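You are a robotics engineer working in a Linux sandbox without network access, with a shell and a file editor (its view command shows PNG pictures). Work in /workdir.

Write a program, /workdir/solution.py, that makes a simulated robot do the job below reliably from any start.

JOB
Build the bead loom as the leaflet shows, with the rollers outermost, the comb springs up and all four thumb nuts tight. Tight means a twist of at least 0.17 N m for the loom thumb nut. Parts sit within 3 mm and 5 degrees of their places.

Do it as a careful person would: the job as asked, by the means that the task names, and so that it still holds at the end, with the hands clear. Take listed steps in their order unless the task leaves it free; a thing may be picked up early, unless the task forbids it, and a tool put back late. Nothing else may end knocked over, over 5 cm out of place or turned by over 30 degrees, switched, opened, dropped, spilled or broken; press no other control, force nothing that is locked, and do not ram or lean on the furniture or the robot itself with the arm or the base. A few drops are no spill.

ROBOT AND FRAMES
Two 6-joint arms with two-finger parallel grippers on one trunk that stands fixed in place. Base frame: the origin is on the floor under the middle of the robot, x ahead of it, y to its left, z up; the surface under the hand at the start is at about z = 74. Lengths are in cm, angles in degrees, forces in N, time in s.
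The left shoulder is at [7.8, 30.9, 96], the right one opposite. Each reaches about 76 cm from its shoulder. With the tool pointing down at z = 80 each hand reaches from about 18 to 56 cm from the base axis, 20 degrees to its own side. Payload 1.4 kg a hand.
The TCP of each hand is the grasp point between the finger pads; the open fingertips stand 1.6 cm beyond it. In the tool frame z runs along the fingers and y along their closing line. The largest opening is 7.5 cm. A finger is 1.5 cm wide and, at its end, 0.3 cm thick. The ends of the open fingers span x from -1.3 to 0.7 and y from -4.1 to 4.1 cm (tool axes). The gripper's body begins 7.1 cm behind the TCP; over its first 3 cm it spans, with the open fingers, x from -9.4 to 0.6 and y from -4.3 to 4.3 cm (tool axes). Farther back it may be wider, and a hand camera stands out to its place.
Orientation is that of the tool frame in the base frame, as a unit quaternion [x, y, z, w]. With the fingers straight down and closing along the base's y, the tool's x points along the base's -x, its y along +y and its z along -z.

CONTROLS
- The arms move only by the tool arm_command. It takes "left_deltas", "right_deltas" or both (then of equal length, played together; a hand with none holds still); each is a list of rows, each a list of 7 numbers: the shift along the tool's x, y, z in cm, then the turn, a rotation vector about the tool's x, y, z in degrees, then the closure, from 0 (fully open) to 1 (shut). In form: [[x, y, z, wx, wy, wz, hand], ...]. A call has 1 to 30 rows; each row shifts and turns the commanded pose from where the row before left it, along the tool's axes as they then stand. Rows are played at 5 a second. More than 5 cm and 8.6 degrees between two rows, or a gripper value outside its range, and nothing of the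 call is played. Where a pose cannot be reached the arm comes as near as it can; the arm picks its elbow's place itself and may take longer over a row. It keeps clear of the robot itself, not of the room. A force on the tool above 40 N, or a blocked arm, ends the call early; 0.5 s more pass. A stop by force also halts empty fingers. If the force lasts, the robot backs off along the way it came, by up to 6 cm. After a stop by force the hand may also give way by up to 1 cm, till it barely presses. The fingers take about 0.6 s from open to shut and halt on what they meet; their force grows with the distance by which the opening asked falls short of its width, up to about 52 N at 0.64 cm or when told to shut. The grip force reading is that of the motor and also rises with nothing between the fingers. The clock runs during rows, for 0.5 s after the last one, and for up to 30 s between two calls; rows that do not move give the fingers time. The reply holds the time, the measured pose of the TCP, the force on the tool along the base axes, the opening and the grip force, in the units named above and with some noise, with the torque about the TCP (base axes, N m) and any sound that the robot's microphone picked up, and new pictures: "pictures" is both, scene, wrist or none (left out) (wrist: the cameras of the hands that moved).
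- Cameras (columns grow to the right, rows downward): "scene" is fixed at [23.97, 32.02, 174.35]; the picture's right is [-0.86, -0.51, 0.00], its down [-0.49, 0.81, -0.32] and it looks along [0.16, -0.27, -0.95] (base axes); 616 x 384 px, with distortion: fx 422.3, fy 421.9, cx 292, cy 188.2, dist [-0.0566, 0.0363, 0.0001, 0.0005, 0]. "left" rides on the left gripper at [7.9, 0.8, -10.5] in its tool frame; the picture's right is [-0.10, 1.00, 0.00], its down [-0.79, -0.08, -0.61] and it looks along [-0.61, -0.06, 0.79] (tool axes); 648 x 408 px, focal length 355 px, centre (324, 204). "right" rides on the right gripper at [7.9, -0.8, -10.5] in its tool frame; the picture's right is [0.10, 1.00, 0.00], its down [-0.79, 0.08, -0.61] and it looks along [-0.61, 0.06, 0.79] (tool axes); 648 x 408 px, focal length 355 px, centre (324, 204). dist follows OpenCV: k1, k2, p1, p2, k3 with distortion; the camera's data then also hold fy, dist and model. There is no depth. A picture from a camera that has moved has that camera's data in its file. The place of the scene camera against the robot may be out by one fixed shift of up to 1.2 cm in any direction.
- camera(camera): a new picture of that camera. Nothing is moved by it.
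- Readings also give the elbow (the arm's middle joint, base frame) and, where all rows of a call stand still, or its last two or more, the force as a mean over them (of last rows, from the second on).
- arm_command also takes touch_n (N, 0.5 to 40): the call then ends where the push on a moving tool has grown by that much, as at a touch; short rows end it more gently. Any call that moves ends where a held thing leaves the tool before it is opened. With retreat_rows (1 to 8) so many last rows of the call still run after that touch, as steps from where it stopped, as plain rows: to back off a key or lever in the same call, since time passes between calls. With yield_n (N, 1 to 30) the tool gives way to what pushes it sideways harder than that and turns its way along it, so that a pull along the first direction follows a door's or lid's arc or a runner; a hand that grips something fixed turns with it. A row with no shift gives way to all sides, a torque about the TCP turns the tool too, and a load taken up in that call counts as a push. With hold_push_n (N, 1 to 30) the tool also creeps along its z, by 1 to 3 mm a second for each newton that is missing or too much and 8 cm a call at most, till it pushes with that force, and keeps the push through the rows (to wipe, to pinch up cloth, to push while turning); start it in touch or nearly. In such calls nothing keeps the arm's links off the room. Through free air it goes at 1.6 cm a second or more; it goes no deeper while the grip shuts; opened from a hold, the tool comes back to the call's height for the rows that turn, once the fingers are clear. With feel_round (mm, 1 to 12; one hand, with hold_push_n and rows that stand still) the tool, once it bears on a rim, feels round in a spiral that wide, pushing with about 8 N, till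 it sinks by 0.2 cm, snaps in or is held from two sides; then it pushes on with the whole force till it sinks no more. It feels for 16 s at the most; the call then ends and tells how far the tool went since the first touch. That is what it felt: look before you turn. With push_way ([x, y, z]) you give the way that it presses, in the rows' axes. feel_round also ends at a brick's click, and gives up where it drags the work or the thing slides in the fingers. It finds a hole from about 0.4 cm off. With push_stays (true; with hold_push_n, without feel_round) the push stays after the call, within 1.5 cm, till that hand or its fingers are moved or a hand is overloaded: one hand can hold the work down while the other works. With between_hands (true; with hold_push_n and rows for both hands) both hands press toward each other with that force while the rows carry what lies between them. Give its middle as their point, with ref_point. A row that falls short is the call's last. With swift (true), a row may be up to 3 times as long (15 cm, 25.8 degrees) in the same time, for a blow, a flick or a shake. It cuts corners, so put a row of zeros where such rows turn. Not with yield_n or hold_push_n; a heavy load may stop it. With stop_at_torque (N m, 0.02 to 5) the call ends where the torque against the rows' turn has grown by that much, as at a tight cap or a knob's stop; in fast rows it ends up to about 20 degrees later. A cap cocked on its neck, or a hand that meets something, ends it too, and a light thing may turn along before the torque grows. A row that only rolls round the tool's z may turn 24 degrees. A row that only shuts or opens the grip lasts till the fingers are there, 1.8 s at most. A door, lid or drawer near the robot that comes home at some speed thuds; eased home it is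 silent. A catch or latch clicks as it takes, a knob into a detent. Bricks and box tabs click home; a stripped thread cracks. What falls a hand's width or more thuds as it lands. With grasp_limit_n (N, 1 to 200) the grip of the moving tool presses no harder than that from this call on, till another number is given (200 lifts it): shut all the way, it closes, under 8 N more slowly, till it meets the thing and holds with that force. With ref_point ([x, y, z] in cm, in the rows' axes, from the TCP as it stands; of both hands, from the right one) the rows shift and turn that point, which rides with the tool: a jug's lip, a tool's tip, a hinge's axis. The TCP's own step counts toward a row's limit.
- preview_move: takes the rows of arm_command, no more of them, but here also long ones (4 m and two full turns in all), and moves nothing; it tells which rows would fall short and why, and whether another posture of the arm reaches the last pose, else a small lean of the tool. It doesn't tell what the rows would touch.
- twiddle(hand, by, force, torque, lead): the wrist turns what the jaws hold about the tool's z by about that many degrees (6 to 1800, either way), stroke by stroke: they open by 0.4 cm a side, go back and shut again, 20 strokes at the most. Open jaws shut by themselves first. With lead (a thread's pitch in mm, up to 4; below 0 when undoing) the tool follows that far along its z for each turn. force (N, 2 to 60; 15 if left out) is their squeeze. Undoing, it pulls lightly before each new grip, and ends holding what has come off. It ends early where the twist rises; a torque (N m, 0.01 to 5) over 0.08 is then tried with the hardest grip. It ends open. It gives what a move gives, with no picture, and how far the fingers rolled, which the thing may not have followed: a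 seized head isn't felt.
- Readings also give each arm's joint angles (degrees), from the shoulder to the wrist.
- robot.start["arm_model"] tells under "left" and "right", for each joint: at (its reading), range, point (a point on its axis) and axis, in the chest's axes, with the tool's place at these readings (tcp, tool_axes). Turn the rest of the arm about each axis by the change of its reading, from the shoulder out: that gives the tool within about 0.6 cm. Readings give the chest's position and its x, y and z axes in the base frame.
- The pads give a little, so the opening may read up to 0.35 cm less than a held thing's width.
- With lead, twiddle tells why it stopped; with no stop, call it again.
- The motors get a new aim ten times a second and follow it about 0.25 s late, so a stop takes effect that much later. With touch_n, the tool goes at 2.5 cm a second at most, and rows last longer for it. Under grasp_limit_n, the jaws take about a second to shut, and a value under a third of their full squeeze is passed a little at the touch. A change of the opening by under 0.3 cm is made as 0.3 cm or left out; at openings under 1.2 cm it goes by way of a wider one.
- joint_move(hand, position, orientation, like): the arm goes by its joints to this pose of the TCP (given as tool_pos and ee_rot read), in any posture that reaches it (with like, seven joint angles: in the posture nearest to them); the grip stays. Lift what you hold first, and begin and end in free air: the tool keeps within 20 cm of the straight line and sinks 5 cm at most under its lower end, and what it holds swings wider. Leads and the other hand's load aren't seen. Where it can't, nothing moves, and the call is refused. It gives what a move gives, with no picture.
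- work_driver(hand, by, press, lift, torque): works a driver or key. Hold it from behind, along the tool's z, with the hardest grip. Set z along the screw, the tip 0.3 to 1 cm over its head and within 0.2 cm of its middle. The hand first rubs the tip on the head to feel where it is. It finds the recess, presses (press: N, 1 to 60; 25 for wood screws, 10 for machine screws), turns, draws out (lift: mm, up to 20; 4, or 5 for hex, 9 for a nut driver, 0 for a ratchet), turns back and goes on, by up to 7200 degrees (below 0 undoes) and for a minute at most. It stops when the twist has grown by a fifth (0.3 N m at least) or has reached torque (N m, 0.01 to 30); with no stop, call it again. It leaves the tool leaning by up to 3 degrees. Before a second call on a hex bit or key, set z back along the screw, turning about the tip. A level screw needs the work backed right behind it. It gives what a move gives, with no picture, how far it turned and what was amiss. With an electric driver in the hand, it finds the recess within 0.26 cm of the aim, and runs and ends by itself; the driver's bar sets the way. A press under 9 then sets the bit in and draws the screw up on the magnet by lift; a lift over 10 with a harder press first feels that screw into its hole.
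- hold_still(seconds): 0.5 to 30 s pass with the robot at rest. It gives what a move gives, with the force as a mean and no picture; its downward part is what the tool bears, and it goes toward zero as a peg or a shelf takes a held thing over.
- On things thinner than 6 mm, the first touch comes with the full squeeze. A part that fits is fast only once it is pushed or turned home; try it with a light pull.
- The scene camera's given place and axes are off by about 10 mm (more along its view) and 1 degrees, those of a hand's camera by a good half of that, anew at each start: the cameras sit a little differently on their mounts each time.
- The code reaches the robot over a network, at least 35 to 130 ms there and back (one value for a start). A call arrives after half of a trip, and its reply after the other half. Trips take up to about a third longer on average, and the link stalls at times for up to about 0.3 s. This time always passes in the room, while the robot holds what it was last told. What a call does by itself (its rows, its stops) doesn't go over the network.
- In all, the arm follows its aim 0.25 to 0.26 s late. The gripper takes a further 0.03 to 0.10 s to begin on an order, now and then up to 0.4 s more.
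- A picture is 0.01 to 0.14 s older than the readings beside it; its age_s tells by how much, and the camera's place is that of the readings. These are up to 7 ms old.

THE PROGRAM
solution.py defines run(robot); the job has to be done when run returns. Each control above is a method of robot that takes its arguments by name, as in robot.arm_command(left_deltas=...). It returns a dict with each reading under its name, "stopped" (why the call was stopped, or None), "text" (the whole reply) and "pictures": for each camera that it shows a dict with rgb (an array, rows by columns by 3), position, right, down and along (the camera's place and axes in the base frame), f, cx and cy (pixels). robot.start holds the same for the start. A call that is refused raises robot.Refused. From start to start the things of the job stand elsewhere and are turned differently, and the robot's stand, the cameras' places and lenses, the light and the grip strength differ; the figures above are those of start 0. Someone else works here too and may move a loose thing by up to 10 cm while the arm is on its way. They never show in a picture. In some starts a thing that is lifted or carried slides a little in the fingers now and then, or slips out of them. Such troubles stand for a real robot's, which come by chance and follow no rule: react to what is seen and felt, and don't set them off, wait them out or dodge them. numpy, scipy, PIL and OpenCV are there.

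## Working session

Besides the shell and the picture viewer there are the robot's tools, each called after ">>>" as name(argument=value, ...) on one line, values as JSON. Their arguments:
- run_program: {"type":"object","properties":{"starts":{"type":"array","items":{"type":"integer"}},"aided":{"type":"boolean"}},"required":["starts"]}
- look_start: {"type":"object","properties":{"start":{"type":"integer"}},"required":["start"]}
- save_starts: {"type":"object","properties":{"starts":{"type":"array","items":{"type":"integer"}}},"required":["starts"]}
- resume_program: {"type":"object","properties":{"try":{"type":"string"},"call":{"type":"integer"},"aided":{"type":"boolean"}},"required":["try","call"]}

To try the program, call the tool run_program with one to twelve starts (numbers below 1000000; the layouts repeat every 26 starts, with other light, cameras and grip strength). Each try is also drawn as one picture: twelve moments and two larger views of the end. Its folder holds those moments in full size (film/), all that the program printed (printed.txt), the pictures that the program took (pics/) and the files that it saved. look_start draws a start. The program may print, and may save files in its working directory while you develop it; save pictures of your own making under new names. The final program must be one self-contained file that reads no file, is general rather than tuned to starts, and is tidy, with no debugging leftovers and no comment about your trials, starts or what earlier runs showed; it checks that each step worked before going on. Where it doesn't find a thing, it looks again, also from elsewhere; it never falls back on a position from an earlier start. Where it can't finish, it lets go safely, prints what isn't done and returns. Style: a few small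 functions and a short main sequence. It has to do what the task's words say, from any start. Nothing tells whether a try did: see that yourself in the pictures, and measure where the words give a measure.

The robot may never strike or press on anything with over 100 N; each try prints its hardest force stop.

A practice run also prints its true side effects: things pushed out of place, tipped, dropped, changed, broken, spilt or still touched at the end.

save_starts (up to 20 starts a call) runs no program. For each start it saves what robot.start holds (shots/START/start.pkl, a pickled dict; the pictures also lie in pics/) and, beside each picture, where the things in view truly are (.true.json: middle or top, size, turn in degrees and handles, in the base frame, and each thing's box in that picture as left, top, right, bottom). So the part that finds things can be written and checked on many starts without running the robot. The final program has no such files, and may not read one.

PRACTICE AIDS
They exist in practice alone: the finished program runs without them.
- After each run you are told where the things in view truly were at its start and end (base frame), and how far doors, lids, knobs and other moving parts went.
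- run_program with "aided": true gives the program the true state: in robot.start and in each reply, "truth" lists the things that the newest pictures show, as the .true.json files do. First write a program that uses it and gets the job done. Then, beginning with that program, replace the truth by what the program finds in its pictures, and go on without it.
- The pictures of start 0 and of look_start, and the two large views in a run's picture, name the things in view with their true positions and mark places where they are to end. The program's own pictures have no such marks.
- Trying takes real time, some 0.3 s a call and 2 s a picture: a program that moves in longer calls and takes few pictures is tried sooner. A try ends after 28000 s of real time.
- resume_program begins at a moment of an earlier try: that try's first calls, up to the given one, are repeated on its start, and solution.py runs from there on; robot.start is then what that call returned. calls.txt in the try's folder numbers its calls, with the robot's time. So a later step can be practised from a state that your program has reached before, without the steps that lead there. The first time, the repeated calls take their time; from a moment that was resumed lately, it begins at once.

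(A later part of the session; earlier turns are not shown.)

```bash
cd /workdir && cat src/d_hand.py src/e_arm.py
```

```text
# ---------------------------------------------------------------- the hand

OPEN = 7.5


def finger(side):
    """A finger whose pad lies at y = 0 and whose back is towards that side."""
    tip = [(0.65, 0, 1.6), (0.65, 0.3, 1.6), (-0.81, 0, 1.6), (-0.81, 0.3, 1.6)]
    knee = [(0.62, 0.05, -1.0), (0.62, 0.72, -1.0), (-2.93, 0.1, -1.0), (-2.93, 0.6, -1.0)]
    root = [(0.6, 0.15, -4.6), (0.6, 2.21, -4.6), (-5.87, 0.23, -4.6), (-5.87, 2.0, -4.6)]
    pieces = [np.array(tip + knee), np.array(knee + root), box((-9, 0.7), (0.1, 2.45), (-7.1, -4.6))]
    return Shape([piece * [1, side, 1] for piece in pieces], step=0.45)


FINGERS = {side: finger(side) for side in (-1, 1)}
PALM = Shape([box((-9.4, 0.8), 4.8, (-10.1, -6.4))], step=1.5)
WRIST_POINTS = np.vstack([box((6.6, 10.2), 2.4, (-13, -9)), box(8.4, 0.1, (-11, -10))[4:],
                          rod(4.5, -26, -11, 8) - [4.4, 0, 0]])


def hand_bodies(tool, gap):
    return [(PALM, tool)] + [(shape, tool @ shift(y=side * gap / 2)) for side, shape in FINGERS.items()]


def hand_points(gap):
    """Points all over the hand and its camera, in the tool's frame."""
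    clouds = [carry(pose, np.vstack([shape.corners, shape.edges[shape.edges[:, Z] > -1.5, :3], shape.edges[::4, :3]]))
              for shape, pose in hand_bodies(np.eye(4), gap)]
    return np.vstack(clouds + [WRIST_POINTS])


def finger_outline(gap, camera_y):
    """The fingers' edges that stand out against the table in the hand's own camera."""
    lines = []
    for side in (-1, 1):
        edges = [((0.63, 0.31, 1.45), (0.63, 0.72, -0.85)), ((0.63, 0.72, -1.0), (0.64, 2.21, -4.6)),
                 ((0.63, 0.05, 1.6), (0.63, 0.26, 1.6))]
        if gap / 2 - side * camera_y > 0.6:
            edges += [((-0.83, 0.01, 1.59), (-5.67, 0.23, -4.46)), ((0.63, 0.01, 1.6), (-0.83, 0.01, 1.59))]
        for ends in edges:
            start, end = (np.array(ends) + [0, gap / 2, 0]) * [1, side, 1]
            lines.append(edge_samples(start, end, np.zeros(3), np.zeros(3), 0.25))
    return np.vstack(lines)


def fit_camera_mount(views, gaps, mount):
    """The camera's pose in the tool's frame, from pictures of the fingers at several gaps."""
    outlines = [finger_outline(gap, mount[Y, 3]) for gap in gaps]

    def pixels(steps, view, outline):
        return view.project(carry(view.eye @ inv(twist(steps) @ mount), outline[:, :3]))

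    def nearness(view):
        contrast = norm(np.dstack(np.gradient(cv2.GaussianBlur(view.image, (0, 0), 1), axis=(0, 1))), axis=2)
        grey = cv2.dilate(view.masks["grey"].astype(np.uint8), np.ones((7, 7)))
        return cv2.distanceTransform(((contrast < 4) | (grey == 0)).astype(np.uint8), cv2.DIST_L2, 3)

    spread = np.array([0.6, 0.6, 0.6, 0.7, 0.7, 0.7])
    maps, best = [nearness(view) for view in views], None
    for _ in range(4):
        step = np.zeros(6)
        for width, limit in ((1, 20), (0.4, 8), (0.15, 4)):
            steps = step + RANDOM.normal(size=(2500, 6)) * spread * width
            cost = sum(np.minimum(sample(near, pixels(steps, view, outline)), limit).mean(1)
                       for near, view, outline in zip(maps, views, outlines))
            step = steps[cost.argmin()]
        for reach in (6, 4, 3, 2, 2):
            found = []
            for view, outline in zip(views, outlines):
                places, normals = view.edge_pixels(outline, view.eye @ inv(twist(step) @ mount))
                offsets, contrast = view.nearest_edges(places, normals, reach)
                found.append((view, outline[contrast > 8], (places + offsets[:, None] * normals)[contrast > 8], normals[contrast > 8]))
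            fit = least_squares(lambda s: np.concatenate([((pixels(s, v, o) - p) * n).sum(1) for v, o, p, n in found] + [0.2 * s / spread]),
                                step, loss="cauchy", f_scale=reach / 5)
            step = fit.x
        share = (abs(fit.fun[:-6]) < 0.7).sum() / sum(map(len, outlines))
        if best is None or share > best[0]:
            best = share, twist(step) @ mount
        if share > 0.8:
            break
    return best


# ---------------------------------------------------------------- the arms

DOWN = turn(Y, 180)
WRIST = shift(4.4, 0, 16.63)
LINKS = np.array([26.4, 25.224, 7.4])
ELBOW_BEND = 13.76
LOWEST = np.array([-140, -60, 24, -86, -86, -116.0])
HIGHEST = np.array([140, 110, 165, 86, 86, 116.0])
STIFFNESS = np.array([80, 80, 80, 10, 10, 10.0])            # N m for each radian that a joint trails its command
FRICTION = np.array([0.42, 1.6, 0.95, 1.2, 1.15, 0.92])     # how far a moving joint trails its command
DROOP = np.array([0.05, 0.25, 0.05, 0.05, 0, -0.05])        # how far a free joint rests beyond its command
PLAY = np.array([0.14, 0.06, 0.03, 0.08, 0.11, 0.09])       # how far a link trails its motor ...
PLAY_LAG = np.array([0.12, 1.6, 0.95, 0.35, 0.35, 0.3])     # ... once the motor trails its command by this much
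PRELOAD = np.array([0.22, 0, 0, -0.55, 0.6, 0.45])          # too little to move a joint, enough to take up its play
KICK = np.array([1.3, 3.05, 1.8, 1.9, 1.65, 1.25])          # the least pulse that moves a joint,
KICK_GAIN = np.array([0.55, 0.5, 0.6, 0.42, 0.38, 0.42])    # its step for each degree more,
KICK_SCATTER = np.array([0.15, 0.15, 0.25, 0.12, 0.08, 0.08])   # and how much such steps vary
MOST_LAG = 8.0
FLEX = 0.025                                                # cm that the links give for each newton
JOINT_SETS = np.array(list(itertools.product((0, 1), repeat=6)))[1:]
NUDGES = np.vstack([np.zeros(6), np.eye(6) * 0.01])
FOLDED = np.array([25, -2, 96, 76, 0, 0.0])
SAFE_HEIGHT = TABLE + 11
DOUBT = np.array([3.0] * 3 + [4.0] * 3 + [3.0] * 3 + [0.8] * 2 + [0.08] * 3 + [0.3] * 3)


class Trouble(Exception):
    """A step did not work out and has to be planned anew."""


def pointing(yaw, pitch=0.0, roll=0.0):
    """The tool's orientation, its fingers leaning forward by the pitch."""
    return turn(Z, yaw) @ turn(Y, -np.asarray(pitch)) @ turn(X, roll) @ DOWN


def link_angles(q):
    return np.radians(np.cumsum(q[..., 1:4], -1) - [0, ELBOW_BEND, 0])


def wrist_turn(q):
    return turn(Y, q[..., 1:4].sum(-1) - 180) @ turn(X, q[..., 4]) @ turn(Z, q[..., 5]) @ DOWN


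def forward(q):
    """The tool's pose relative to the shoulder for joint angles."""
    links = link_angles(q)
    return turn(Z, q[..., 0]) @ shift(2 + np.sin(links) @ LINKS, 0, np.cos(links) @ LINKS) @ wrist_turn(q) @ WRIST


def inverse(pose):
    """Joint angles for a pose relative to the shoulder; NaN where it is out of reach."""
    x, y, z = np.moveaxis(spot(pose @ inv(WRIST)), -1, 0)
    swing = np.degrees(np.arctan2(y, x))
    m = turn(Z, -swing) @ pose @ DOWN
    lean = np.arctan2(m[..., 0, 2], m[..., 2, 2]) + np.pi
    out, up = np.hypot(x, y) - 2 - LINKS[2] * np.sin(lean), z - LINKS[2] * np.cos(lean)
    cosine = (out ** 2 + up ** 2 - LINKS[0] ** 2 - LINKS[1] ** 2) / (2 * LINKS[0] * LINKS[1])
    elbow = np.arccos(np.where(abs(cosine) <= 1, cosine, np.nan))
    shoulder = np.arctan2(out, up) - np.arctan2(LINKS[1] * np.sin(elbow), LINKS[0] + LINKS[1] * np.cos(elbow))
    rest = [shoulder, elbow, lean - shoulder - elbow, -np.arcsin(np.clip(m[..., 1, 2], -1, 1)), np.arctan2(m[..., 1, 0], m[..., 1, 1])]
    return np.stack([swing, *np.degrees(rest)], -1) + [0, 0, ELBOW_BEND, -ELBOW_BEND, 0, 0]


def sag(q):
    """How far the arm's own weight bends its joints beyond their readings."""
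    upper, fore, last = np.moveaxis(np.sin(link_angles(q)), -1, 0)
    hand = wrist_turn(q)[..., :3, :3] @ [-0.22, 0, 1]
    outer, none = last + hand[..., 0], 0 * last
    return np.stack([none, 0.41 * (upper + 0.7 * fore + 0.2 * outer), -0.12 * (fore + 0.3 * outer),
                     0.44 * outer, -0.24 * hand[..., 1], none], -1)


def joint_room(q):
    """Distance to the nearest joint limit, of which a straight elbow is the worst; negative beyond it or out of reach."""
    return np.nan_to_num(np.minimum((q - LOWEST) / [1, 1, 2.5, 1, 1, 1], HIGHEST - q).min(-1), nan=-99)


def eased(start, end, count):
    share = np.arange(1, count + 1) / count
    return start + (0.5 * share + 0.5 * share ** 2 * (3 - 2 * share))[:, None] * (end - start)


class Arm:
    """One arm. Poses are true ones: the readings corrected by what the camera has shown."""

    def __init__(self, robot, name):
        self.robot, self.name, self.side = robot, name, 1 if name == "left" else -1
        self.shoulder = shift(6, 30 * self.side, 96)
        self.errors = np.zeros(len(DOUBT))
        self.mount = shift(7.94, 0.77 * self.side, -10.48) @ turn(Z, 5.6 * self.side) @ turn(Y, -37.7) @ turn(Z, 90)
        self.mat = np.log([94.0, 114.0, 92.0])
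        self.closure, self.load, self.kicks = 0.0, None, np.array([KICK, KICK])
        self.read(robot.start)
        self.command, self.unsynced = self.motors.copy(), 0

    def read(self, reply):
        """Takes in a reply; the rounded joint readings are sharpened by the tool's pose."""
        a = reply[self.name + "_joint angles"]
        q = np.array([-self.side * a[0], a[1], a[3], a[4], self.side * (a[5] - 90), self.side * a[6]])
        pose = shift(*reply[self.name + "_tool_pos"])
        pose[:3, :3] = Rotation.from_quat(reply[self.name + "_ee_rot"]).as_matrix()
        misses = untwist(inv(pose) @ self.shoulder @ forward(q + NUDGES)) / np.repeat([0.008, 0.035], 3)
        slopes = np.vstack([(misses[1:] - misses[0]).T / 0.01, np.eye(6) / 0.03])
        self.motors = q - np.linalg.lstsq(slopes, np.r_[misses[0], np.zeros(6)], rcond=None)[0]
        self.gap, self.reply = reply[self.name + "_finger_gap"], reply

    @property
    def angles(self):
        return self.motors - PLAY * np.clip((self.command - self.motors + DROOP) / PLAY_LAG, -1, 1)

    @property
    def tool(self):
        return self.pose_at(self.angles)

    def pose_at(self, angles, errors=None):
        e = self.errors if errors is None else errors
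        return self.shoulder @ twist(np.r_[e[6:11], 0]) @ forward(angles + sag(angles) + e[:6]) @ twist(e[11:])

    def angles_for(self, pose):
        e = self.errors
        q = inverse(inv(self.shoulder @ twist(np.r_[e[6:11], 0])) @ pose @ inv(twist(e[11:]))) - e[:6]
        return q - sag(q)

    def resync(self):
        """Sets the commanded pose outright to where the arm stands, since it drifts from the sum of many rows."""
        q = np.clip(self.motors - DROOP, LOWEST, HIGHEST)
        pose = self.shoulder @ forward(q)
        with contextlib.suppress(self.robot.Refused):
            self.read(self.robot.joint_move(hand=self.name, position=spot(pose).tolist(),
                                            orientation=Rotation.from_matrix(pose[:3, :3]).as_quat().tolist()))
            self.command, self.unsynced = q, 0

    def play(self, commands, closures=None, **options):
        """Runs through commanded joint angles, one to a row. Returns why the robot stopped, if it did."""
        closures = np.broadcast_to(self.closure if closures is None else closures, len(commands))
        rows, ends = [], [self.command]
        for command, closure in zip(np.clip(commands, LOWEST - 2, HIGHEST + 2), closures):
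            for parts in itertools.count(1):
                path = np.linspace(ends[-1], command, parts + 1)
                steps = untwist(inv(forward(path[:-1])) @ forward(path[1:]))
                if norm(steps[:, :3], axis=1).max() < 4.9 and norm(steps[:, 3:], axis=1).max() < 8.5:
                    break
            rows += [[*map(float, step), float(closure)] for step in steps]
            ends += list(path[1:])
        for first in range(0, len(rows), 30):
            batch = rows[first:first + 30]
            self.read(self.robot.arm_command(**{self.name + "_deltas": batch}, **options))
            self.command, self.closure, self.unsynced = ends[first + len(batch)], batch[-1][6], self.unsynced + 1
            if self.reply["stopped"]:
                self.command = self.motors - DROOP
                return self.reply["stopped"]
        return None

    def lead(self, change, share=1.0):
        """How far the command has to be ahead of the joints for them to make such a change."""
        return (share * FRICTION + PLAY) * np.sign(change) * (abs(change) > 0.06) - DROOP

    def follow(self, path, lag=0.0):
        """Takes the joints along a path, the command leading by their friction and by a lag that makes them press."""
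        changes = np.diff(np.vstack([self.angles, path]), axis=0)
        leads = self.lead(np.where(abs(changes).sum(0) > 0.1, changes * 20, 0), 0.8) + lag
        self.check(self.play(np.vstack([self.angles + leads[0], path + leads, [path[-1] + leads[-1]] * 2])))

    def glide(self, goal, step=1.0):
        """Moves the tool straight to a pose, by about that many cm a row."""
        way = untwist(inv(self.tool) @ goal)
        count = int(max(norm(way[:3]) / step, norm(way[3:]) / (3 * step))) + 1
        path = self.angles_for(self.tool @ twist(eased(np.zeros(6), way, count)))
        if joint_room(path).min() < -1.5:
            raise Trouble("the way is out of reach")
        self.follow(path)

    def misses(self, goal, point, within, above):
        """The tool's errors, in tolerances, as it stands and with each joint nudged.

        Sideways they count from the line along which the shoulder alone would lower the point to its goal.
        """
        poses, goal = self.pose_at(self.angles + NUDGES) @ shift(*point), goal @ shift(*point)
        misses = np.c_[spot(goal) - spot(poses), untwist(goal @ inv(poses))[:, 3:]]
        fall = misses[2, :3] - misses[0, :3]
        misses[:, :2] -= misses[:, 2:3] * fall[:2] / fall[2]
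        tolerances = np.r_[within, within, max(0.15, 0.55 * above), np.array([1.1, 1.1, 0.7]) * (0.8 + 5 * within)]
        return (misses + [0, 0, above, 0, 0, 0]) / tolerances

    def settle(self, goal, point=(0, 0, 0), within=0.05, above=0.0, tries=12):
        """Pulses the joints till a point of the tool is at its goal, or that far above it. Returns the pulses it took."""
        for count in range(tries):
            misses = self.misses(goal, point, within, above)
            if max(norm(misses[0, :2]), abs(misses[0, 2:]).max()) < 1:
                return count
            slopes = (misses[0] - misses[1:]).T / 0.01 * JOINT_SETS[:, None]
            effort = np.eye(6) * (0.3 + 0.004 * (slopes ** 2).sum(1, keepdims=True))
            changes = np.linalg.solve(slopes.transpose(0, 2, 1) @ slopes + effort, (misses[0] @ slopes)[..., None])
            left = misses[0] - (slopes @ changes)[..., 0]
            costs = (left ** 2).sum(1) + (changes * (effort @ changes)).sum((1, 2)) + 0.15 * ((slopes * KICK_SCATTER) ** 2).sum((1, 2))
            change = changes[costs.argmin(), :, 0]
            self.pulse(change / max(1, abs(change).max() / 1.1))
        return tries

    def pulse(self, change):
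        """Makes a small change of the joints against their friction, and learns how hard each has to be kicked."""
        start, way = self.angles, np.sign(change) * (abs(change) > 0.02)
        sides = (way > 0).astype(int), np.arange(6)
        kick = np.where(way != 0, way * self.kicks[sides] + change / KICK_GAIN, PRELOAD)
        self.check(self.play(start - DROOP + [kick, PRELOAD + 0.7 * change]))
        short = way * (change - (self.angles - start)) / KICK_GAIN
        self.kicks[sides] = np.clip(self.kicks[sides] + np.clip(0.6 * short, -0.3, 0.3), 0.65 * KICK, 1.5 * KICK)

    def sink(self, depth):
        """Lowers the tool, or lifts it, by the shoulder alone, while friction holds the other joints."""
        drop = (self.tool - self.pose_at(self.angles + np.eye(6)[1]))[Z, 3]
        command = self.angles + PRELOAD - DROOP
        self.check(self.play([command + np.eye(6)[1] * (np.sign(depth) * FRICTION[1] + depth / drop * share) for share in (0, 0.5, 1, 1)]))

    def bearing(self, force, point):
        """The lag of the joints that makes a point of the tool press down with that force."""
        heights = spot(self.pose_at(self.angles + NUDGES) @ shift(*point))[:, Z]
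        lag = np.degrees(force * np.degrees(heights[0] - heights[1:]) / STIFFNESS)
        return lag / max(1, abs(lag).max() / MOST_LAG)

    def bear(self, force, point):
        """Presses a point of the tool down where it stands."""
        command = self.angles - DROOP + np.eye(6)[1] * FRICTION[1] + self.bearing(force, point)
        self.check(self.play([(self.command + command) / 2, command, command]))

    def press(self, goal, force, point):
        """Takes a short step down to a pose, and bears on with that force."""
        angles = self.angles_for(goal)
        way = self.angles_for(shift(z=-1) @ goal) - angles
        command = angles + self.lead(way, 0.7) + self.bearing(force, point)
        self.check(self.play([(self.command + command) / 2, command, command]))

    def rest(self, **options):
        self.play([self.angles + PRELOAD - DROOP] * 2, **options)

    def set_gap(self, gap, **options):
        self.play([self.command] * 2, np.clip(1 - gap / OPEN, 0, 1), **options)

    def points(self):
        """The hand and its load as points in the tool's frame."""
        load = [] if self.load is None else [carry(self.load.held, self.load.kind.shape.corners)]
        return np.vstack([hand_points(self.gap), *load])

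    def way_out(self, angles, points):
        """Joint angles from these on up, till the hand is above everything on the table."""
        tool = self.pose_at(angles)
        rise = max(SAFE_HEIGHT - carry(tool, points)[:, Z].min(), 0)
        path = self.angles_for(shift(z=np.linspace(0, rise, 2 + int(rise / 1.8))[1:]) @ tool)
        return np.vstack([angles, path[np.cumprod(joint_room(path) > 0) > 0]])

    def rise(self):
        if len(path := self.way_out(self.angles, self.points())[1:]):
            self.follow(path)

    def travel(self, goal, bodies):
        """Goes up, across and down to a pose, drawing the arm in on the way if it has to."""
        points, end = self.points(), self.angles_for(goal)
        if joint_room(end) < -1.5:
            raise Trouble("the pose is out of reach")
        near = norm(spot(goal) - spot(self.tool)) < 6 and abs(end - self.angles).max() < 25
        if near and clearance(carry(self.pose_at(eased(self.angles, end, 6)), points), bodies).min() > 0.8:
            path = eased(self.angles, end, 4)
        else:
            up, down = self.way_out(self.angles, points), self.way_out(end, points)[::-1]
            middle = (up[-1] + down[0]) / 2
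            ways = [self.across([up[-1], middle * (1 - pull) + pull * np.r_[middle[0], FOLDED[1:4], middle[4:]], down[0]], points)
                    for pull in (0, 0.4, 0.8)]
            across = max(ways, key=lambda way: clearance(carry(self.pose_at(way), points), bodies, 2.0).min().round(1))
            path = np.vstack([up[1:], across, down[1:]])
        self.follow(path)
        if abs(self.command - self.motors).max() > 5:
            raise Trouble("the arm does not follow")

    def across(self, stations, points):
        first, middle, last = stations
        count = 2 + int(max((abs(last - first) / [3.5, 4, 6, 6, 6, 6]).max(), norm(middle - (first + last) / 2) / 3))
        share = eased(np.zeros(1), np.ones(1), count)
        path = first + share * (last - first) + 4 * share * (1 - share) * (middle - (first + last) / 2)
        path = np.vstack([first, path])
        for _ in range(3):
            poses = self.pose_at(path)
            lack = np.maximum(SAFE_HEIGHT - carry(poses, points)[..., Z].min(1), 0)
            path[:, 1] -= np.degrees(lack / norm(spot(poses) - spot(self.shoulder), axis=1))
        return path

    def check(self, stopped):
        if stopped:
            raise Trouble(stopped)

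    def look(self):
        """Lets the joints come to rest and takes a picture."""
        if self.unsynced > 12:
            self.resync()
        self.rest(pictures="wrist")
        pictures = self.reply.get("pictures") or self.robot.camera(camera=self.name)["pictures"]
        view = View(pictures[self.name], self.tool @ self.mount, hand_bodies(self.tool, self.gap), self.mat)
        self.mat = view.mat
        return view
```

```bash
cd /workdir && cat src/f_plan.py src/g_bench.py
```

```text
# ---------------------------------------------------------------- planning

ROBOT_STAND = Shape([box((-10, 12.5), 45, (60, 90))], step=20)
HOVER = 4.0
MARGIN = 0.75
REGRIP_COST = 5.0
AWKWARD_PICKS = [(0.6, 0.35, 0), (2, MARGIN, 20), (2, MARGIN, -20), (3.5, MARGIN, 40), (3.5, MARGIN, -40)]   # cost, margin, skew


def clearance(clouds, bodies, enough=1.0):
    """The least distance, up to `enough`, between each cloud of points and the bodies."""
    least = np.full(clouds.shape[:-1], enough)
    lows, highs = clouds.min((0, 1)), clouds.max((0, 1))
    for shape, pose in bodies:
        corners = carry(pose, shape.corners)
        low, high = corners.min(0) - enough, corners.max(0) + enough
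        if (low < highs).all() and (high > lows).all():
            near = ((clouds > low) & (clouds < high)).all(-1)
            least[near] = np.minimum(least[near], shape.distances(carry(inv(pose), clouds[near])).min(-1))
    return least.min(-1)


def way_up(tool):
    """The steepest direction in which the hand can draw off without its pads touching the part."""
    closing = tool[..., :3, Y]
    return unit([0, 0, 1] - closing * closing[..., 2:])


def raised(tool, height):
    return shift(*np.moveaxis(way_up(tool) * height, -1, 0)) @ tool


def approach_gap(width, margin=MARGIN):
    return np.minimum(width + 2 * margin, OPEN)


@dataclass
class Holds:
    """For each way to hold a part: its cost, the tool's pose, the gap on the way in, and the part's pose in the hand."""
    costs: np.ndarray
    tools: np.ndarray
    gaps: np.ndarray
    held: np.ndarray

    def improve(self, other, extra):
        better = other.costs + extra < self.costs
        self.costs[better] = other.costs[better] + extra
        self.tools[better], self.gaps[better], self.held[better] = other.tools[better], other.gaps[better], other.held[better]


def posture_costs(arm, tools, least_room):
    """How awkward it is for the arm to come down to these poses."""
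    lean = angle_between(tools[..., :3, Z], np.array([0, 0, -1]))
    usable = (lean < 66) & (abs(tools[..., Z, Y]) < 0.45)
    room = np.full(lean.shape, -99.0)
    room[usable] = np.minimum(*[joint_room(arm.angles_for(raised(tools[usable], h))) for h in (0, HOVER)])
    costs = (lean / 40) ** 2 + 2 * np.clip(1 - room / 14, 0, 1) ** 2 + 6 * tools[..., Z, Y] ** 2
    return np.where(room < least_room, np.inf, costs)


def holds_on(arm, part, bodies, least_room, margin=MARGIN, skew=0):
    """The holds of an arm on a part. With a skew the fingers come down askew, and turn the part as they shut."""
    kind = part.kind
    square = part.pose @ kind.alike[:, None] @ kind.holds
    tools = about(shift(*np.moveaxis(spot(square @ shift(z=1.1)), -1, 0)), turn(Z, skew)) @ square
    gaps = approach_gap(kind.widths, margin + abs(skew) / 30)
    floor = min(TABLE, carry(part.pose, kind.shape.corners)[:, Z].min())
    costs = posture_costs(arm, tools, least_room)
    costs[costs > np.sort(costs, 0)[:12][-1]] = np.inf
    for gap in set(gaps):
        chosen = np.isfinite(costs) & (gaps == gap)
        if chosen.any():
            clouds = carry(tools[chosen], hand_points(gap))
            free = clearance(clouds, bodies + [part.body] * (skew != 0))
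            above = clouds[..., Z].min(1) - floor
            tight = 3 * np.clip(1 - free / 0.6, 0, 1) ** 2 + np.clip(1 - above / 0.3, 0, 1)
            costs[chosen] += np.where((free > 0.05) & (above > 0.1), tight, np.inf)
    best = costs.argmin(0), np.arange(len(gaps))
    return Holds(costs[best], tools[best], gaps, inv(square[best]) @ part.pose)


def picks_of(arm, part, bodies):
    """The holds on a part that lies somewhere, with the ones that are harder to take where it lies awkwardly."""
    holds = holds_on(arm, part, bodies, 2.0)
    for extra, margin, skew in AWKWARD_PICKS:
        if (holds.costs + part.kind.costs).min() > extra + 0.5:
            holds.improve(holds_on(arm, part, bodies, 2.0, margin, skew), extra)
    return holds


@dataclass
class Transfer:
    """One pick and one put with the same hold. Without a seat, the part is only set down for a new hold."""
    arm: Arm
    part: Part
    width: float
    gap: float
    pick: np.ndarray    # the tool's pose at the part
    held: np.ndarray    # the part's pose in the hand
    goal: np.ndarray    # the part's pose in the end
    seat: int
    cost: float


def best_transfer(bench, part, tables, place, seat=None):
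    """The cheapest direct transfer between two places. After trouble, chance has a share in the choice."""
    options = []
    for arm in bench.arms:
        picks, puts = tables(arm, part), tables(arm, place)
        costs = picks.costs + puts.costs + part.kind.costs
        i = (costs + bench.troubles * RANDOM.uniform(0, 0.5, len(costs))).argmin()
        options.append(Transfer(arm, part, part.kind.widths[i], picks.gaps[i], picks.tools[i], picks.held[i],
                                puts.tools[i] @ picks.held[i], seat, costs[i] + bench.troubles * RANDOM.uniform(0, 0.7)))
    return min(options, key=lambda transfer: transfer.cost)


def table_of_holds(bench, bodies_for):
    """A function that gives an arm's holds on a part or at a place, and works each out only once."""
    @functools.cache
    def tables(arm, part):
        if part in bench.parts:
            return picks_of(arm, part, bodies_for(part))
        return holds_on(arm, part, bodies_for(part), 5.0)
    return tables


def plan_next(bench, kind):
    """The transfer to make next so that all loose parts of a kind get to their seats most easily."""
    parts = sorted(bench.loose(kind), key=lambda part: part.pose[X, 3])
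    if not parts:
        raise Trouble(f"no loose {kind.name} is to be seen")
    seats = {seat: Part(kind, bench.base @ kind.seats[seat]) for seat in bench.free_seats(kind)}
    now = table_of_holds(bench, lambda part: bench.bodies(part) if part in parts else bench.bodies(*parts))
    later = table_of_holds(bench, lambda part: bench.bodies(*parts))

    def cost(part, seat, tables):
        ends = sum(min(tables(arm, end).costs.min() for arm in bench.arms) for end in (part, seats[seat]))
        return min(best_transfer(bench, part, tables, seats[seat]).cost, ends + REGRIP_COST, 99)

    def rest(part, seat):
        others = [other for other in parts if other is not part]
        return min(sum(cost(*pair, later) for pair in zip(others, order))
                   for order in itertools.permutations(set(seats) - {seat}))

    open_seats = [seat for seat in seats if seat < 2 or seat - 2 not in seats]
    in_the_way = [part for part in parts if bench.over_base(spot(part.pose))]
    part, seat = min(itertools.product(in_the_way or parts, open_seats),
                     key=lambda pair: cost(*pair, now) + rest(*pair) + 0.05 * parts.index(pair[0]))
    direct = best_transfer(bench, part, now, seats[seat], seat)
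    if direct.cost < REGRIP_COST:
        return direct
    return plan_regrip(bench, part, seats[seat], direct)


def plan_regrip(bench, part, seated, direct):
    """The first transfer of the cheapest chain of transfers from where the part lies to its seat."""
    tables = table_of_holds(bench, lambda _: bench.bodies(part))
    kind, best = part.kind, direct
    for rests in (kind.rests[:1], kind.rests):
        stops = [Part(kind, pose) for pose in bench.free_places(part, rests)]
        to_go = {stop: best_transfer(bench, stop, tables, seated).cost for stop in stops}
        if len(rests) > 1:
            good = [stop for stop in stops if np.isfinite(to_go[stop])]
            to_go = {stop: min([to_go[stop]] + [best_transfer(bench, stop, tables, other).cost + to_go[other] + REGRIP_COST / 2
                                                for other in good]) for stop in stops}
        for stop in stops:
            first = best_transfer(bench, part, tables, stop)
            first.cost += to_go[stop] + REGRIP_COST / 2
            best = min(best, first, key=lambda transfer: transfer.cost)
        if np.isfinite(best.cost):
            return best
    raise Trouble(f"no way to bring a {kind.name} to its place")


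def plan_set_down(bench, arm):
    """A free place for the load, as the hand now holds it."""
    part = arm.load
    poses = (np.array(bench.free_places(part, part.kind.rests)).reshape(-1, 1, 4, 4) @ part.kind.alike).reshape(-1, 4, 4)
    tools = poses @ inv(part.held)
    costs = posture_costs(arm, tools, 2.0)
    for index in costs.argsort()[:np.isfinite(costs).sum()]:
        cloud = carry(tools[index:index + 1], hand_points(approach_gap(part.width)))
        if cloud[..., Z].min() > TABLE and clearance(cloud, bench.bodies())[0] > 0:
            return poses[index]
    raise Trouble(f"no place to set the {part.kind.name} down")


# ---------------------------------------------------------------- what lies on the bench

LYING = [(0.5, 0.5, 0.12, 0.8, 0.8, 6.0), (1.2, 1.2, 0.7, 4.0, 4.0, 10.0)]
CALIBRATION_VIEWS = [  # place on the base, then yaw from the arm's heading, pitch, roll and distance
    (0, 2, 0, 15, 0, 34), (0, 9, 55, 5, 0, 27), (0, 10, -60, 8, 0, 25), (2, -8, 0, 40, 0, 27),
    (0, -6, -35, 28, 15, 29), (-1, 11, 10, -3, -15, 24), (0, 3, 40, 30, -12, 24), (0, 11, -15, 25, 20, 23)]
SURVEY_VIEWS = [  # place relative to the base, on the arm's own side, and yaw from the arm's heading
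    (-2, 31, 0), (11, 26, 0), (13, 8, 0), (-4, 42, -30), (-11, 12, -35), (7, 38, 25), (13, 15, -45),
    (-9, 28, 50), (-6, 52, 0), (13, 0, 35), (0, 22, -60), (-11, 0, 0), (4, 44, -50), (15, 22, 45)]


def viewpoint(arm, target, yaw, pitch, roll, distance, bodies):
    """A reachable pose, near the one asked for, whose camera sees the target just clear of the fingertips."""
    heading = np.degrees(np.arctan2(*(np.array(target) - spot(arm.shoulder))[1::-1]))
    yaws, pitches, distances = np.meshgrid(np.arange(-60, 61, 15), np.arange(-30, 41, 5), np.arange(-3, 16, 3))
    change = ((yaws / 30) ** 2 + (pitches / 12) ** 2 + (distances / 6) ** 2).ravel()
    sight = spot(arm.mount) + (distance + distances.reshape(-1, 1)) * [-0.43, 0, 0.9]
    poses = shift(*target) @ pointing(heading + yaw + yaws.ravel(), pitch + pitches.ravel(), roll) @ shift(*-sight.T)
    usable = np.flatnonzero(joint_room(arm.angles_for(poses)) > 3)
    for index in usable[change[usable].argsort()]:
        cloud = carry(poses[index:index + 1], arm.points())
        if cloud[..., Z].min() > SAFE_HEIGHT - 1 and clearance(cloud, bodies, 3.0)[0] > 2.9:
            return poses[index]
    return None


def patches(mask, least):
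    """The pixels of each connected patch of a mask, the largest first."""
    closed = cv2.morphologyEx(mask.astype(np.uint8), cv2.MORPH_CLOSE, np.ones((5, 5)))
    count, labels = cv2.connectedComponents(cv2.morphologyEx(closed, cv2.MORPH_OPEN, np.ones((3, 3))))
    found = [np.argwhere(labels == label)[:, ::-1] for label in np.flatnonzero(np.bincount(labels.ravel()) >= least) if label]
    return sorted(found, key=len, reverse=True)


def find_on_patch(view, shape, colour, pixels, rests, height, bodies, spread=(0.6, 0.6, 0.1, 0.8, 0.8, 8)):
    """The best match of a body to a coloured patch, over its ways to lie on a top of that height."""
    best, mask = Match(LEVEL), view.blurred(colour, 1)
    unknown = view.cover([*view.hand, *bodies]) & ~view.masks[colour]
    mask = np.where(unknown, 0.5, mask).astype(np.float32)
    for rank, rest in enumerate(rests):
        middle = carry(rest, shape.centre)[0]
        places = view.on_plane(pixels[RANDOM.integers(len(pixels), size=(1500, 2))].mean(1), height + middle[Z])
        poses = shift(places[:, X], places[:, Y], height) @ turn(Z, RANDOM.uniform(0, 360, 1500)) @ shift(*-middle[:2]) @ rest
        fill = sample(mask, view.project(carry(poses, shape.core))).mean(1)
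        for pose in poses[np.argsort(-fill)[:4]]:
            match = view.locate(shape, colour, pose, spread, bodies)
            if match.score > best.score + 0.05 * (rank > 0):
                best = match
            if best.edges > 0.85 and best.colour > 0.85 and shape is not CHEEK:
                break
    return best


class Bench:
    """The two arms, and what they know of the things on the table."""

    def __init__(self, robot):
        self.arms = [Arm(robot, "left"), Arm(robot, "right")]
        self.base = self.room = self.rack = self.tray = None
        self.parts, self.working, self.lost_at, self.troubles = [], None, None, 0

    def loose(self, kind):
        return [part for part in self.parts if part.kind is kind and part.seat is None]

    def free_seats(self, kind):
        taken = {part.seat for part in self.parts if part.kind is kind}
        return [seat for seat in range(len(kind.seats)) if seat not in taken]

    def bodies(self, *without):
        fixed = [(ROBOT_STAND, LEVEL), (ROOM, self.room), (BASE, self.base), (RACK, self.rack), (TRAY, self.tray)]
        parts = [part.body for part in self.parts if part not in without and part.held is None]
        return [(shape, pose) for shape, pose in fixed if pose is not None] + parts

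    def forget(self, part):
        self.parts.remove(part)
        self.lost_at = np.r_[spot(part.pose)[:2], TABLE]

    def over_base(self, point, margin=0):
        return (abs(carry(inv(self.base), point)[0, :2]) < BASE.corners.max(0)[:2] + margin).all()

    def free_places(self, part, rests):
        """Poses in which a part could be set down, on the base or before it, clear of all else."""
        tops = [(0, y, BASE_TOP) for y in (-4, 4)] + [(-11.5, y, 0) for y in (-6, 6)]
        yaws = [0] if part.kind is NUTS else np.arange(0, 360 / len(part.kind.alike[:2]), 30)
        shape, poses = part.kind.shape, []
        for (x, y, z), yaw, rest in itertools.product(tops, yaws, rests):
            pose = self.base @ shift(x, y, z) @ turn(Z, yaw) @ shift(*-carry(rest, shape.centre)[0, :2]) @ rest
            cloud = carry(pose, np.vstack([shape.corners, shape.edges[::3, :3]]))
            others = [body for body in self.bodies(part) if z == 0 or body[0] is not BASE]
            on_top = abs(carry(inv(self.base), cloud)[:, X] - x).max() < (5.5 if z else 4)
            if on_top and clearance(cloud[None], others, 1.5)[0] > 1.2:
                poses.append(pose)
        return poses

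    def use(self, arm):
        """Makes this the working arm, and gets the other out of its way."""
        if self.working is not arm:
            if self.working is not None:
                self.park(self.working)
            self.working = arm

    def park(self, arm):
        arm.travel(arm.pose_at(FOLDED * [arm.side, 1, 1, 1, 1, 1]), self.bodies())

    def view_from(self, arm, target, yaw=0, pitch=10, roll=0, distance=33):
        pose = viewpoint(arm, target, yaw, pitch, roll, distance, self.bodies())
        if pose is None:
            return None
        self.use(arm)
        arm.travel(pose, self.bodies())
        return arm.look()

    def find_base(self, arm):
        """Looks over the middle of the table till the base shows, and fits the camera to the fingers there."""
        for x, y, yaw in [(43, 7, 0), (43, 7, 25), (40, 14, 0), (46, 0, 0), (43, 7, -25)]:
            target = (x, y, TABLE) if self.base is None else spot(self.base)
            view = self.view_from(arm, target, yaw * arm.side + 20 * arm.side, 15, 0, 42)
            if view is None:
                continue
            arm.set_gap(2.6)
            narrow, gap = arm.look(), arm.gap
            arm.set_gap(OPEN)
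            share, mount = fit_camera_mount([view, narrow], [arm.gap, gap], arm.mount)
            if share < 0.6:
                continue
            arm.mount = mount
            view = arm.look()
            matches = [find_on_patch(view, BASE, "wood", pixels, [LEVEL], TABLE, [], (1.5, 1.5, 1.5, 3, 3, 4))
                       for pixels in patches(view.masks["wood"], 6000)[:2]]
            match = max(matches, key=lambda m: m.score, default=Match(LEVEL))
            if match.edges > 0.75 and match.seen > 100 and match.colour > 0.7:
                pose = match.pose @ HALF_TURN[int(match.pose[X, X] < 0)]
                return view, pose
        raise Trouble("the base is not to be seen")

    def calibrate(self, arm):
        """Learns the arm's errors from pictures of the base, taken from all round."""
        view, pose = self.find_base(arm)
        if self.base is None:
            self.base = self.room = level(pose, TABLE)
        sightings = []

        def note(view, match):
            spread = inv(match.information + np.eye(6) * 0.01) * 0.12 + np.diag(np.repeat([0.04, 0.07], 3) ** 2)
            sightings.append((arm.angles, inv(view.eye) @ match.pose @ shift(*BASE.centre), np.linalg.cholesky(inv(spread)).T))
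            angles, seen, weights = map(np.array, zip(*sightings))

            def misses(errors):
                expected = inv(arm.pose_at(angles, errors) @ arm.mount) @ self.base @ shift(*BASE.centre)
                return (weights @ untwist(inv(seen) @ expected)[..., None]).ravel()
            fit = least_squares(lambda e: np.r_[np.arcsinh(misses(e) / 3) * 3, e / DOUBT], arm.errors)
            arm.errors = fit.x

        note(view, view.locate(BASE, "wood", pose, (1, 1, 1, 2, 2, 2), axes=pose))
        for extra, (x, y, yaw, pitch, roll, distance) in itertools.product((0, 20), CALIBRATION_VIEWS):
            if len(sightings) > len(CALIBRATION_VIEWS):
                break
            target = spot(self.base @ shift(x, y * arm.side, BASE_TOP))
            view = self.view_from(arm, target, (yaw + extra) * arm.side, pitch, roll * arm.side, distance)
            doubt = max(0.3, 2.0 / len(sightings))
            match = view and view.locate(BASE, "wood", self.base, np.repeat([doubt, 1.5 * doubt], 3), axes=self.base)
            if match and match.edges > 0.88 and match.seen > 60:
                note(view, match)
        if len(sightings) < 5:
            raise Trouble("the base shows too badly to calibrate by")

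    def on_table(self, point):
        x, y, z = carry(inv(self.room), point)[0]
        return -17.5 < x < 26 and x + abs(y) < 63 and abs(y) < 68 and -1 < z < 8

    def missing(self):
        return [kind for kind in KINDS if sum(part.kind is kind for part in self.parts) < len(kind.seats)]

    def locate_part(self, view, part, *spreads):
        """Fits a part near its known pose, and notes where it is. A cheek is also tried end for end."""
        kind, bodies = part.kind, self.bodies(part)
        match = view.locate_within(kind.shape, kind.colour, part.pose, spreads, bodies)
        if kind is CHEEKS and match.good:
            flipped = view.locate(CHEEK, kind.colour, match.pose @ HALF_TURN[1], spreads[0], bodies)
            part.proof += match.closeness - flipped.closeness
            if part.proof < 0:
                part.proof, match = -part.proof, flipped
        if match.good:
            part.pose = kind.nearest_alike(match.pose, part.pose)
        return match

    def locate_loom(self, view, *hiding):
        """The pose of the base with its cheeks as this picture shows it. All that is on it is moved to match."""
        cheeks = [part for part in self.parts if part.kind is CHEEKS and part.seat is not None]
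        loom = loom_shape(tuple(part.seat for part in cheeks))
        others = [part.body for part in self.parts if part.held is None and part not in cheeks]
        for spread in [(0.3, 0.3, 0.3, 0.5, 0.5, 1.0), (1.5, 1.5, 0.3, 0.5, 0.5, 4), (5, 5, 0.3, 0.5, 0.5, 12)]:
            match = view.locate(loom, "wood", self.base, spread, [*others, *hiding], axes=self.base)
            if match.good and match.edges > 0.55 + 0.05 * spread[0]:
                moved = level(match.pose, TABLE)
                for part in self.parts:
                    if part.held is None and self.over_base(spot(part.pose)):
                        part.pose = moved @ inv(self.base) @ part.pose
                self.base = moved
                return match.pose
        raise Trouble("the loom is not where it was")

    def find_loom(self):
        """Looks at the whole loom from above, from one side after another, till it shows."""
        for yaw in (0, 35, -35, 60, -60):
            view = self.view_from(self.working, spot(self.base), yaw, 15, 0, 38)
            with contextlib.suppress(Trouble):
                if view:
                    return self.locate_loom(view)
        raise Trouble("the loom is not to be seen")

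    def find_holder(self, view, shape, colour, side):
        """The rack or the tray, on its side of the base."""
        pixels = np.argwhere(cv2.morphologyEx(view.masks["brown"].astype(np.uint8), cv2.MORPH_OPEN, np.ones((3, 3))))[:, ::-1]
        x, y, _ = carry(inv(self.room), view.on_plane(pixels, TABLE + 1.5)).T
        pixels = pixels[(abs(x) < 16) & (y * side > 18) & (y * side < 50)]
        if len(pixels) < 1200:
            return None
        match = find_on_patch(view, shape, colour, pixels, [LEVEL], TABLE, self.bodies(), (1.0, 1.0, 0.05, 0.2, 0.2, 5))
        whole = view.shows(carry(match.pose, shape.core), []).mean() > 0.85
        return match.pose if whole and match.edges > (0.5 if shape is TRAY else 0.3) and match.seen > 60 else None

    def note_holders(self, view):
        if self.tray is None:
            self.tray = self.find_holder(view, TRAY, "brown", -1)
        if self.rack is None and (rack := self.find_holder(view, FULL_RACK, "any wood", 1)) is not None:
            cheeks = [Part(CHEEKS, rack @ slot) for slot in RACK_SLOTS]
            self.rack, self.parts = rack, self.parts + cheeks
            for _ in range(2):
                matches = [self.locate_part(view, cheek, (0.4, 0.4, 0.1, 0.3, 0.3, 2)) for cheek in cheeks]
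                self.rack = shift(*np.mean([spot(cheek.pose) for cheek in cheeks] - spot(self.rack @ RACK_SLOTS), 0)) @ self.rack
            if not all(match.good for match in matches) or np.mean([match.edges for match in matches]) < 0.8:
                self.rack, self.parts = None, self.parts[:-4]

    def note_parts(self, view, least_share):
        """Adds the parts that were not known and of which the picture shows that share."""
        for kind in self.missing():
            if kind is CHEEKS and self.rack is None:
                continue
            known = [part.body for part in self.parts if part.kind is kind] + [(BASE, self.base)] * (kind is CHEEKS)
            found = patches(view.masks[kind.colour] & ~view.cover(known, 5), 120)[:8]
            while found and kind in self.missing():
                pixels = found.pop(0)
                place = view.on_plane(pixels.mean(0)[None], TABLE + 1)
                if not self.on_table(place):
                    continue
                heights = [0.0] + [0.75] * (kind in (ROLLERS, COMBS)) + [BASE_TOP] * int(self.over_base(place[0], 2.5))
                match = max((find_on_patch(view, kind.shape, kind.colour, pixels, kind.rests, TABLE + height, self.bodies()) for height in heights),
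                            key=lambda match: match.score)
                share = view.shows(carry(match.pose, kind.shape.core), []).mean()
                if match.good and match.edges > 0.8 * least_share and share >= least_share and self.is_new(kind, match.pose):
                    self.parts.append(Part(kind, match.pose))
                    rest = pixels[~view.cover([self.parts[-1].body], 5)[pixels[:, 1], pixels[:, 0]]]
                    found += [rest] * (len(rest) > 150)

    def is_new(self, kind, pose):
        core = carry(pose, kind.shape.core)
        inside = [(shape.distances(carry(inv(other), core)).min(1) < 0).mean() for shape, other in self.bodies() if shape is not TRAY]
        return self.on_table(spot(pose)[None]) and max(inside) < 0.3

    def survey(self):
        """Looks over the table, from one place after another, till every part is known."""
        near, self.lost_at = self.lost_at, None
        views = [(arm, spot(self.room @ shift(x, y * arm.side)), yaw * arm.side)
                 for group in (SURVEY_VIEWS[:3], SURVEY_VIEWS[3:]) for arm in self.arms[::-1] for x, y, yaw in group]
        if near is not None:
            views.sort(key=lambda view: norm(view[1] - near))
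            views = [(self.working, near, yaw) for yaw in (0, 40, -40)] + views
        for count, (arm, target, yaw) in enumerate(views * 2):
            if not self.missing():
                return
            view = self.view_from(arm, target, yaw)
            if view:
                self.note_parts(view, 0.85 if count < len(views) else 0.5)
                self.note_holders(view)
```

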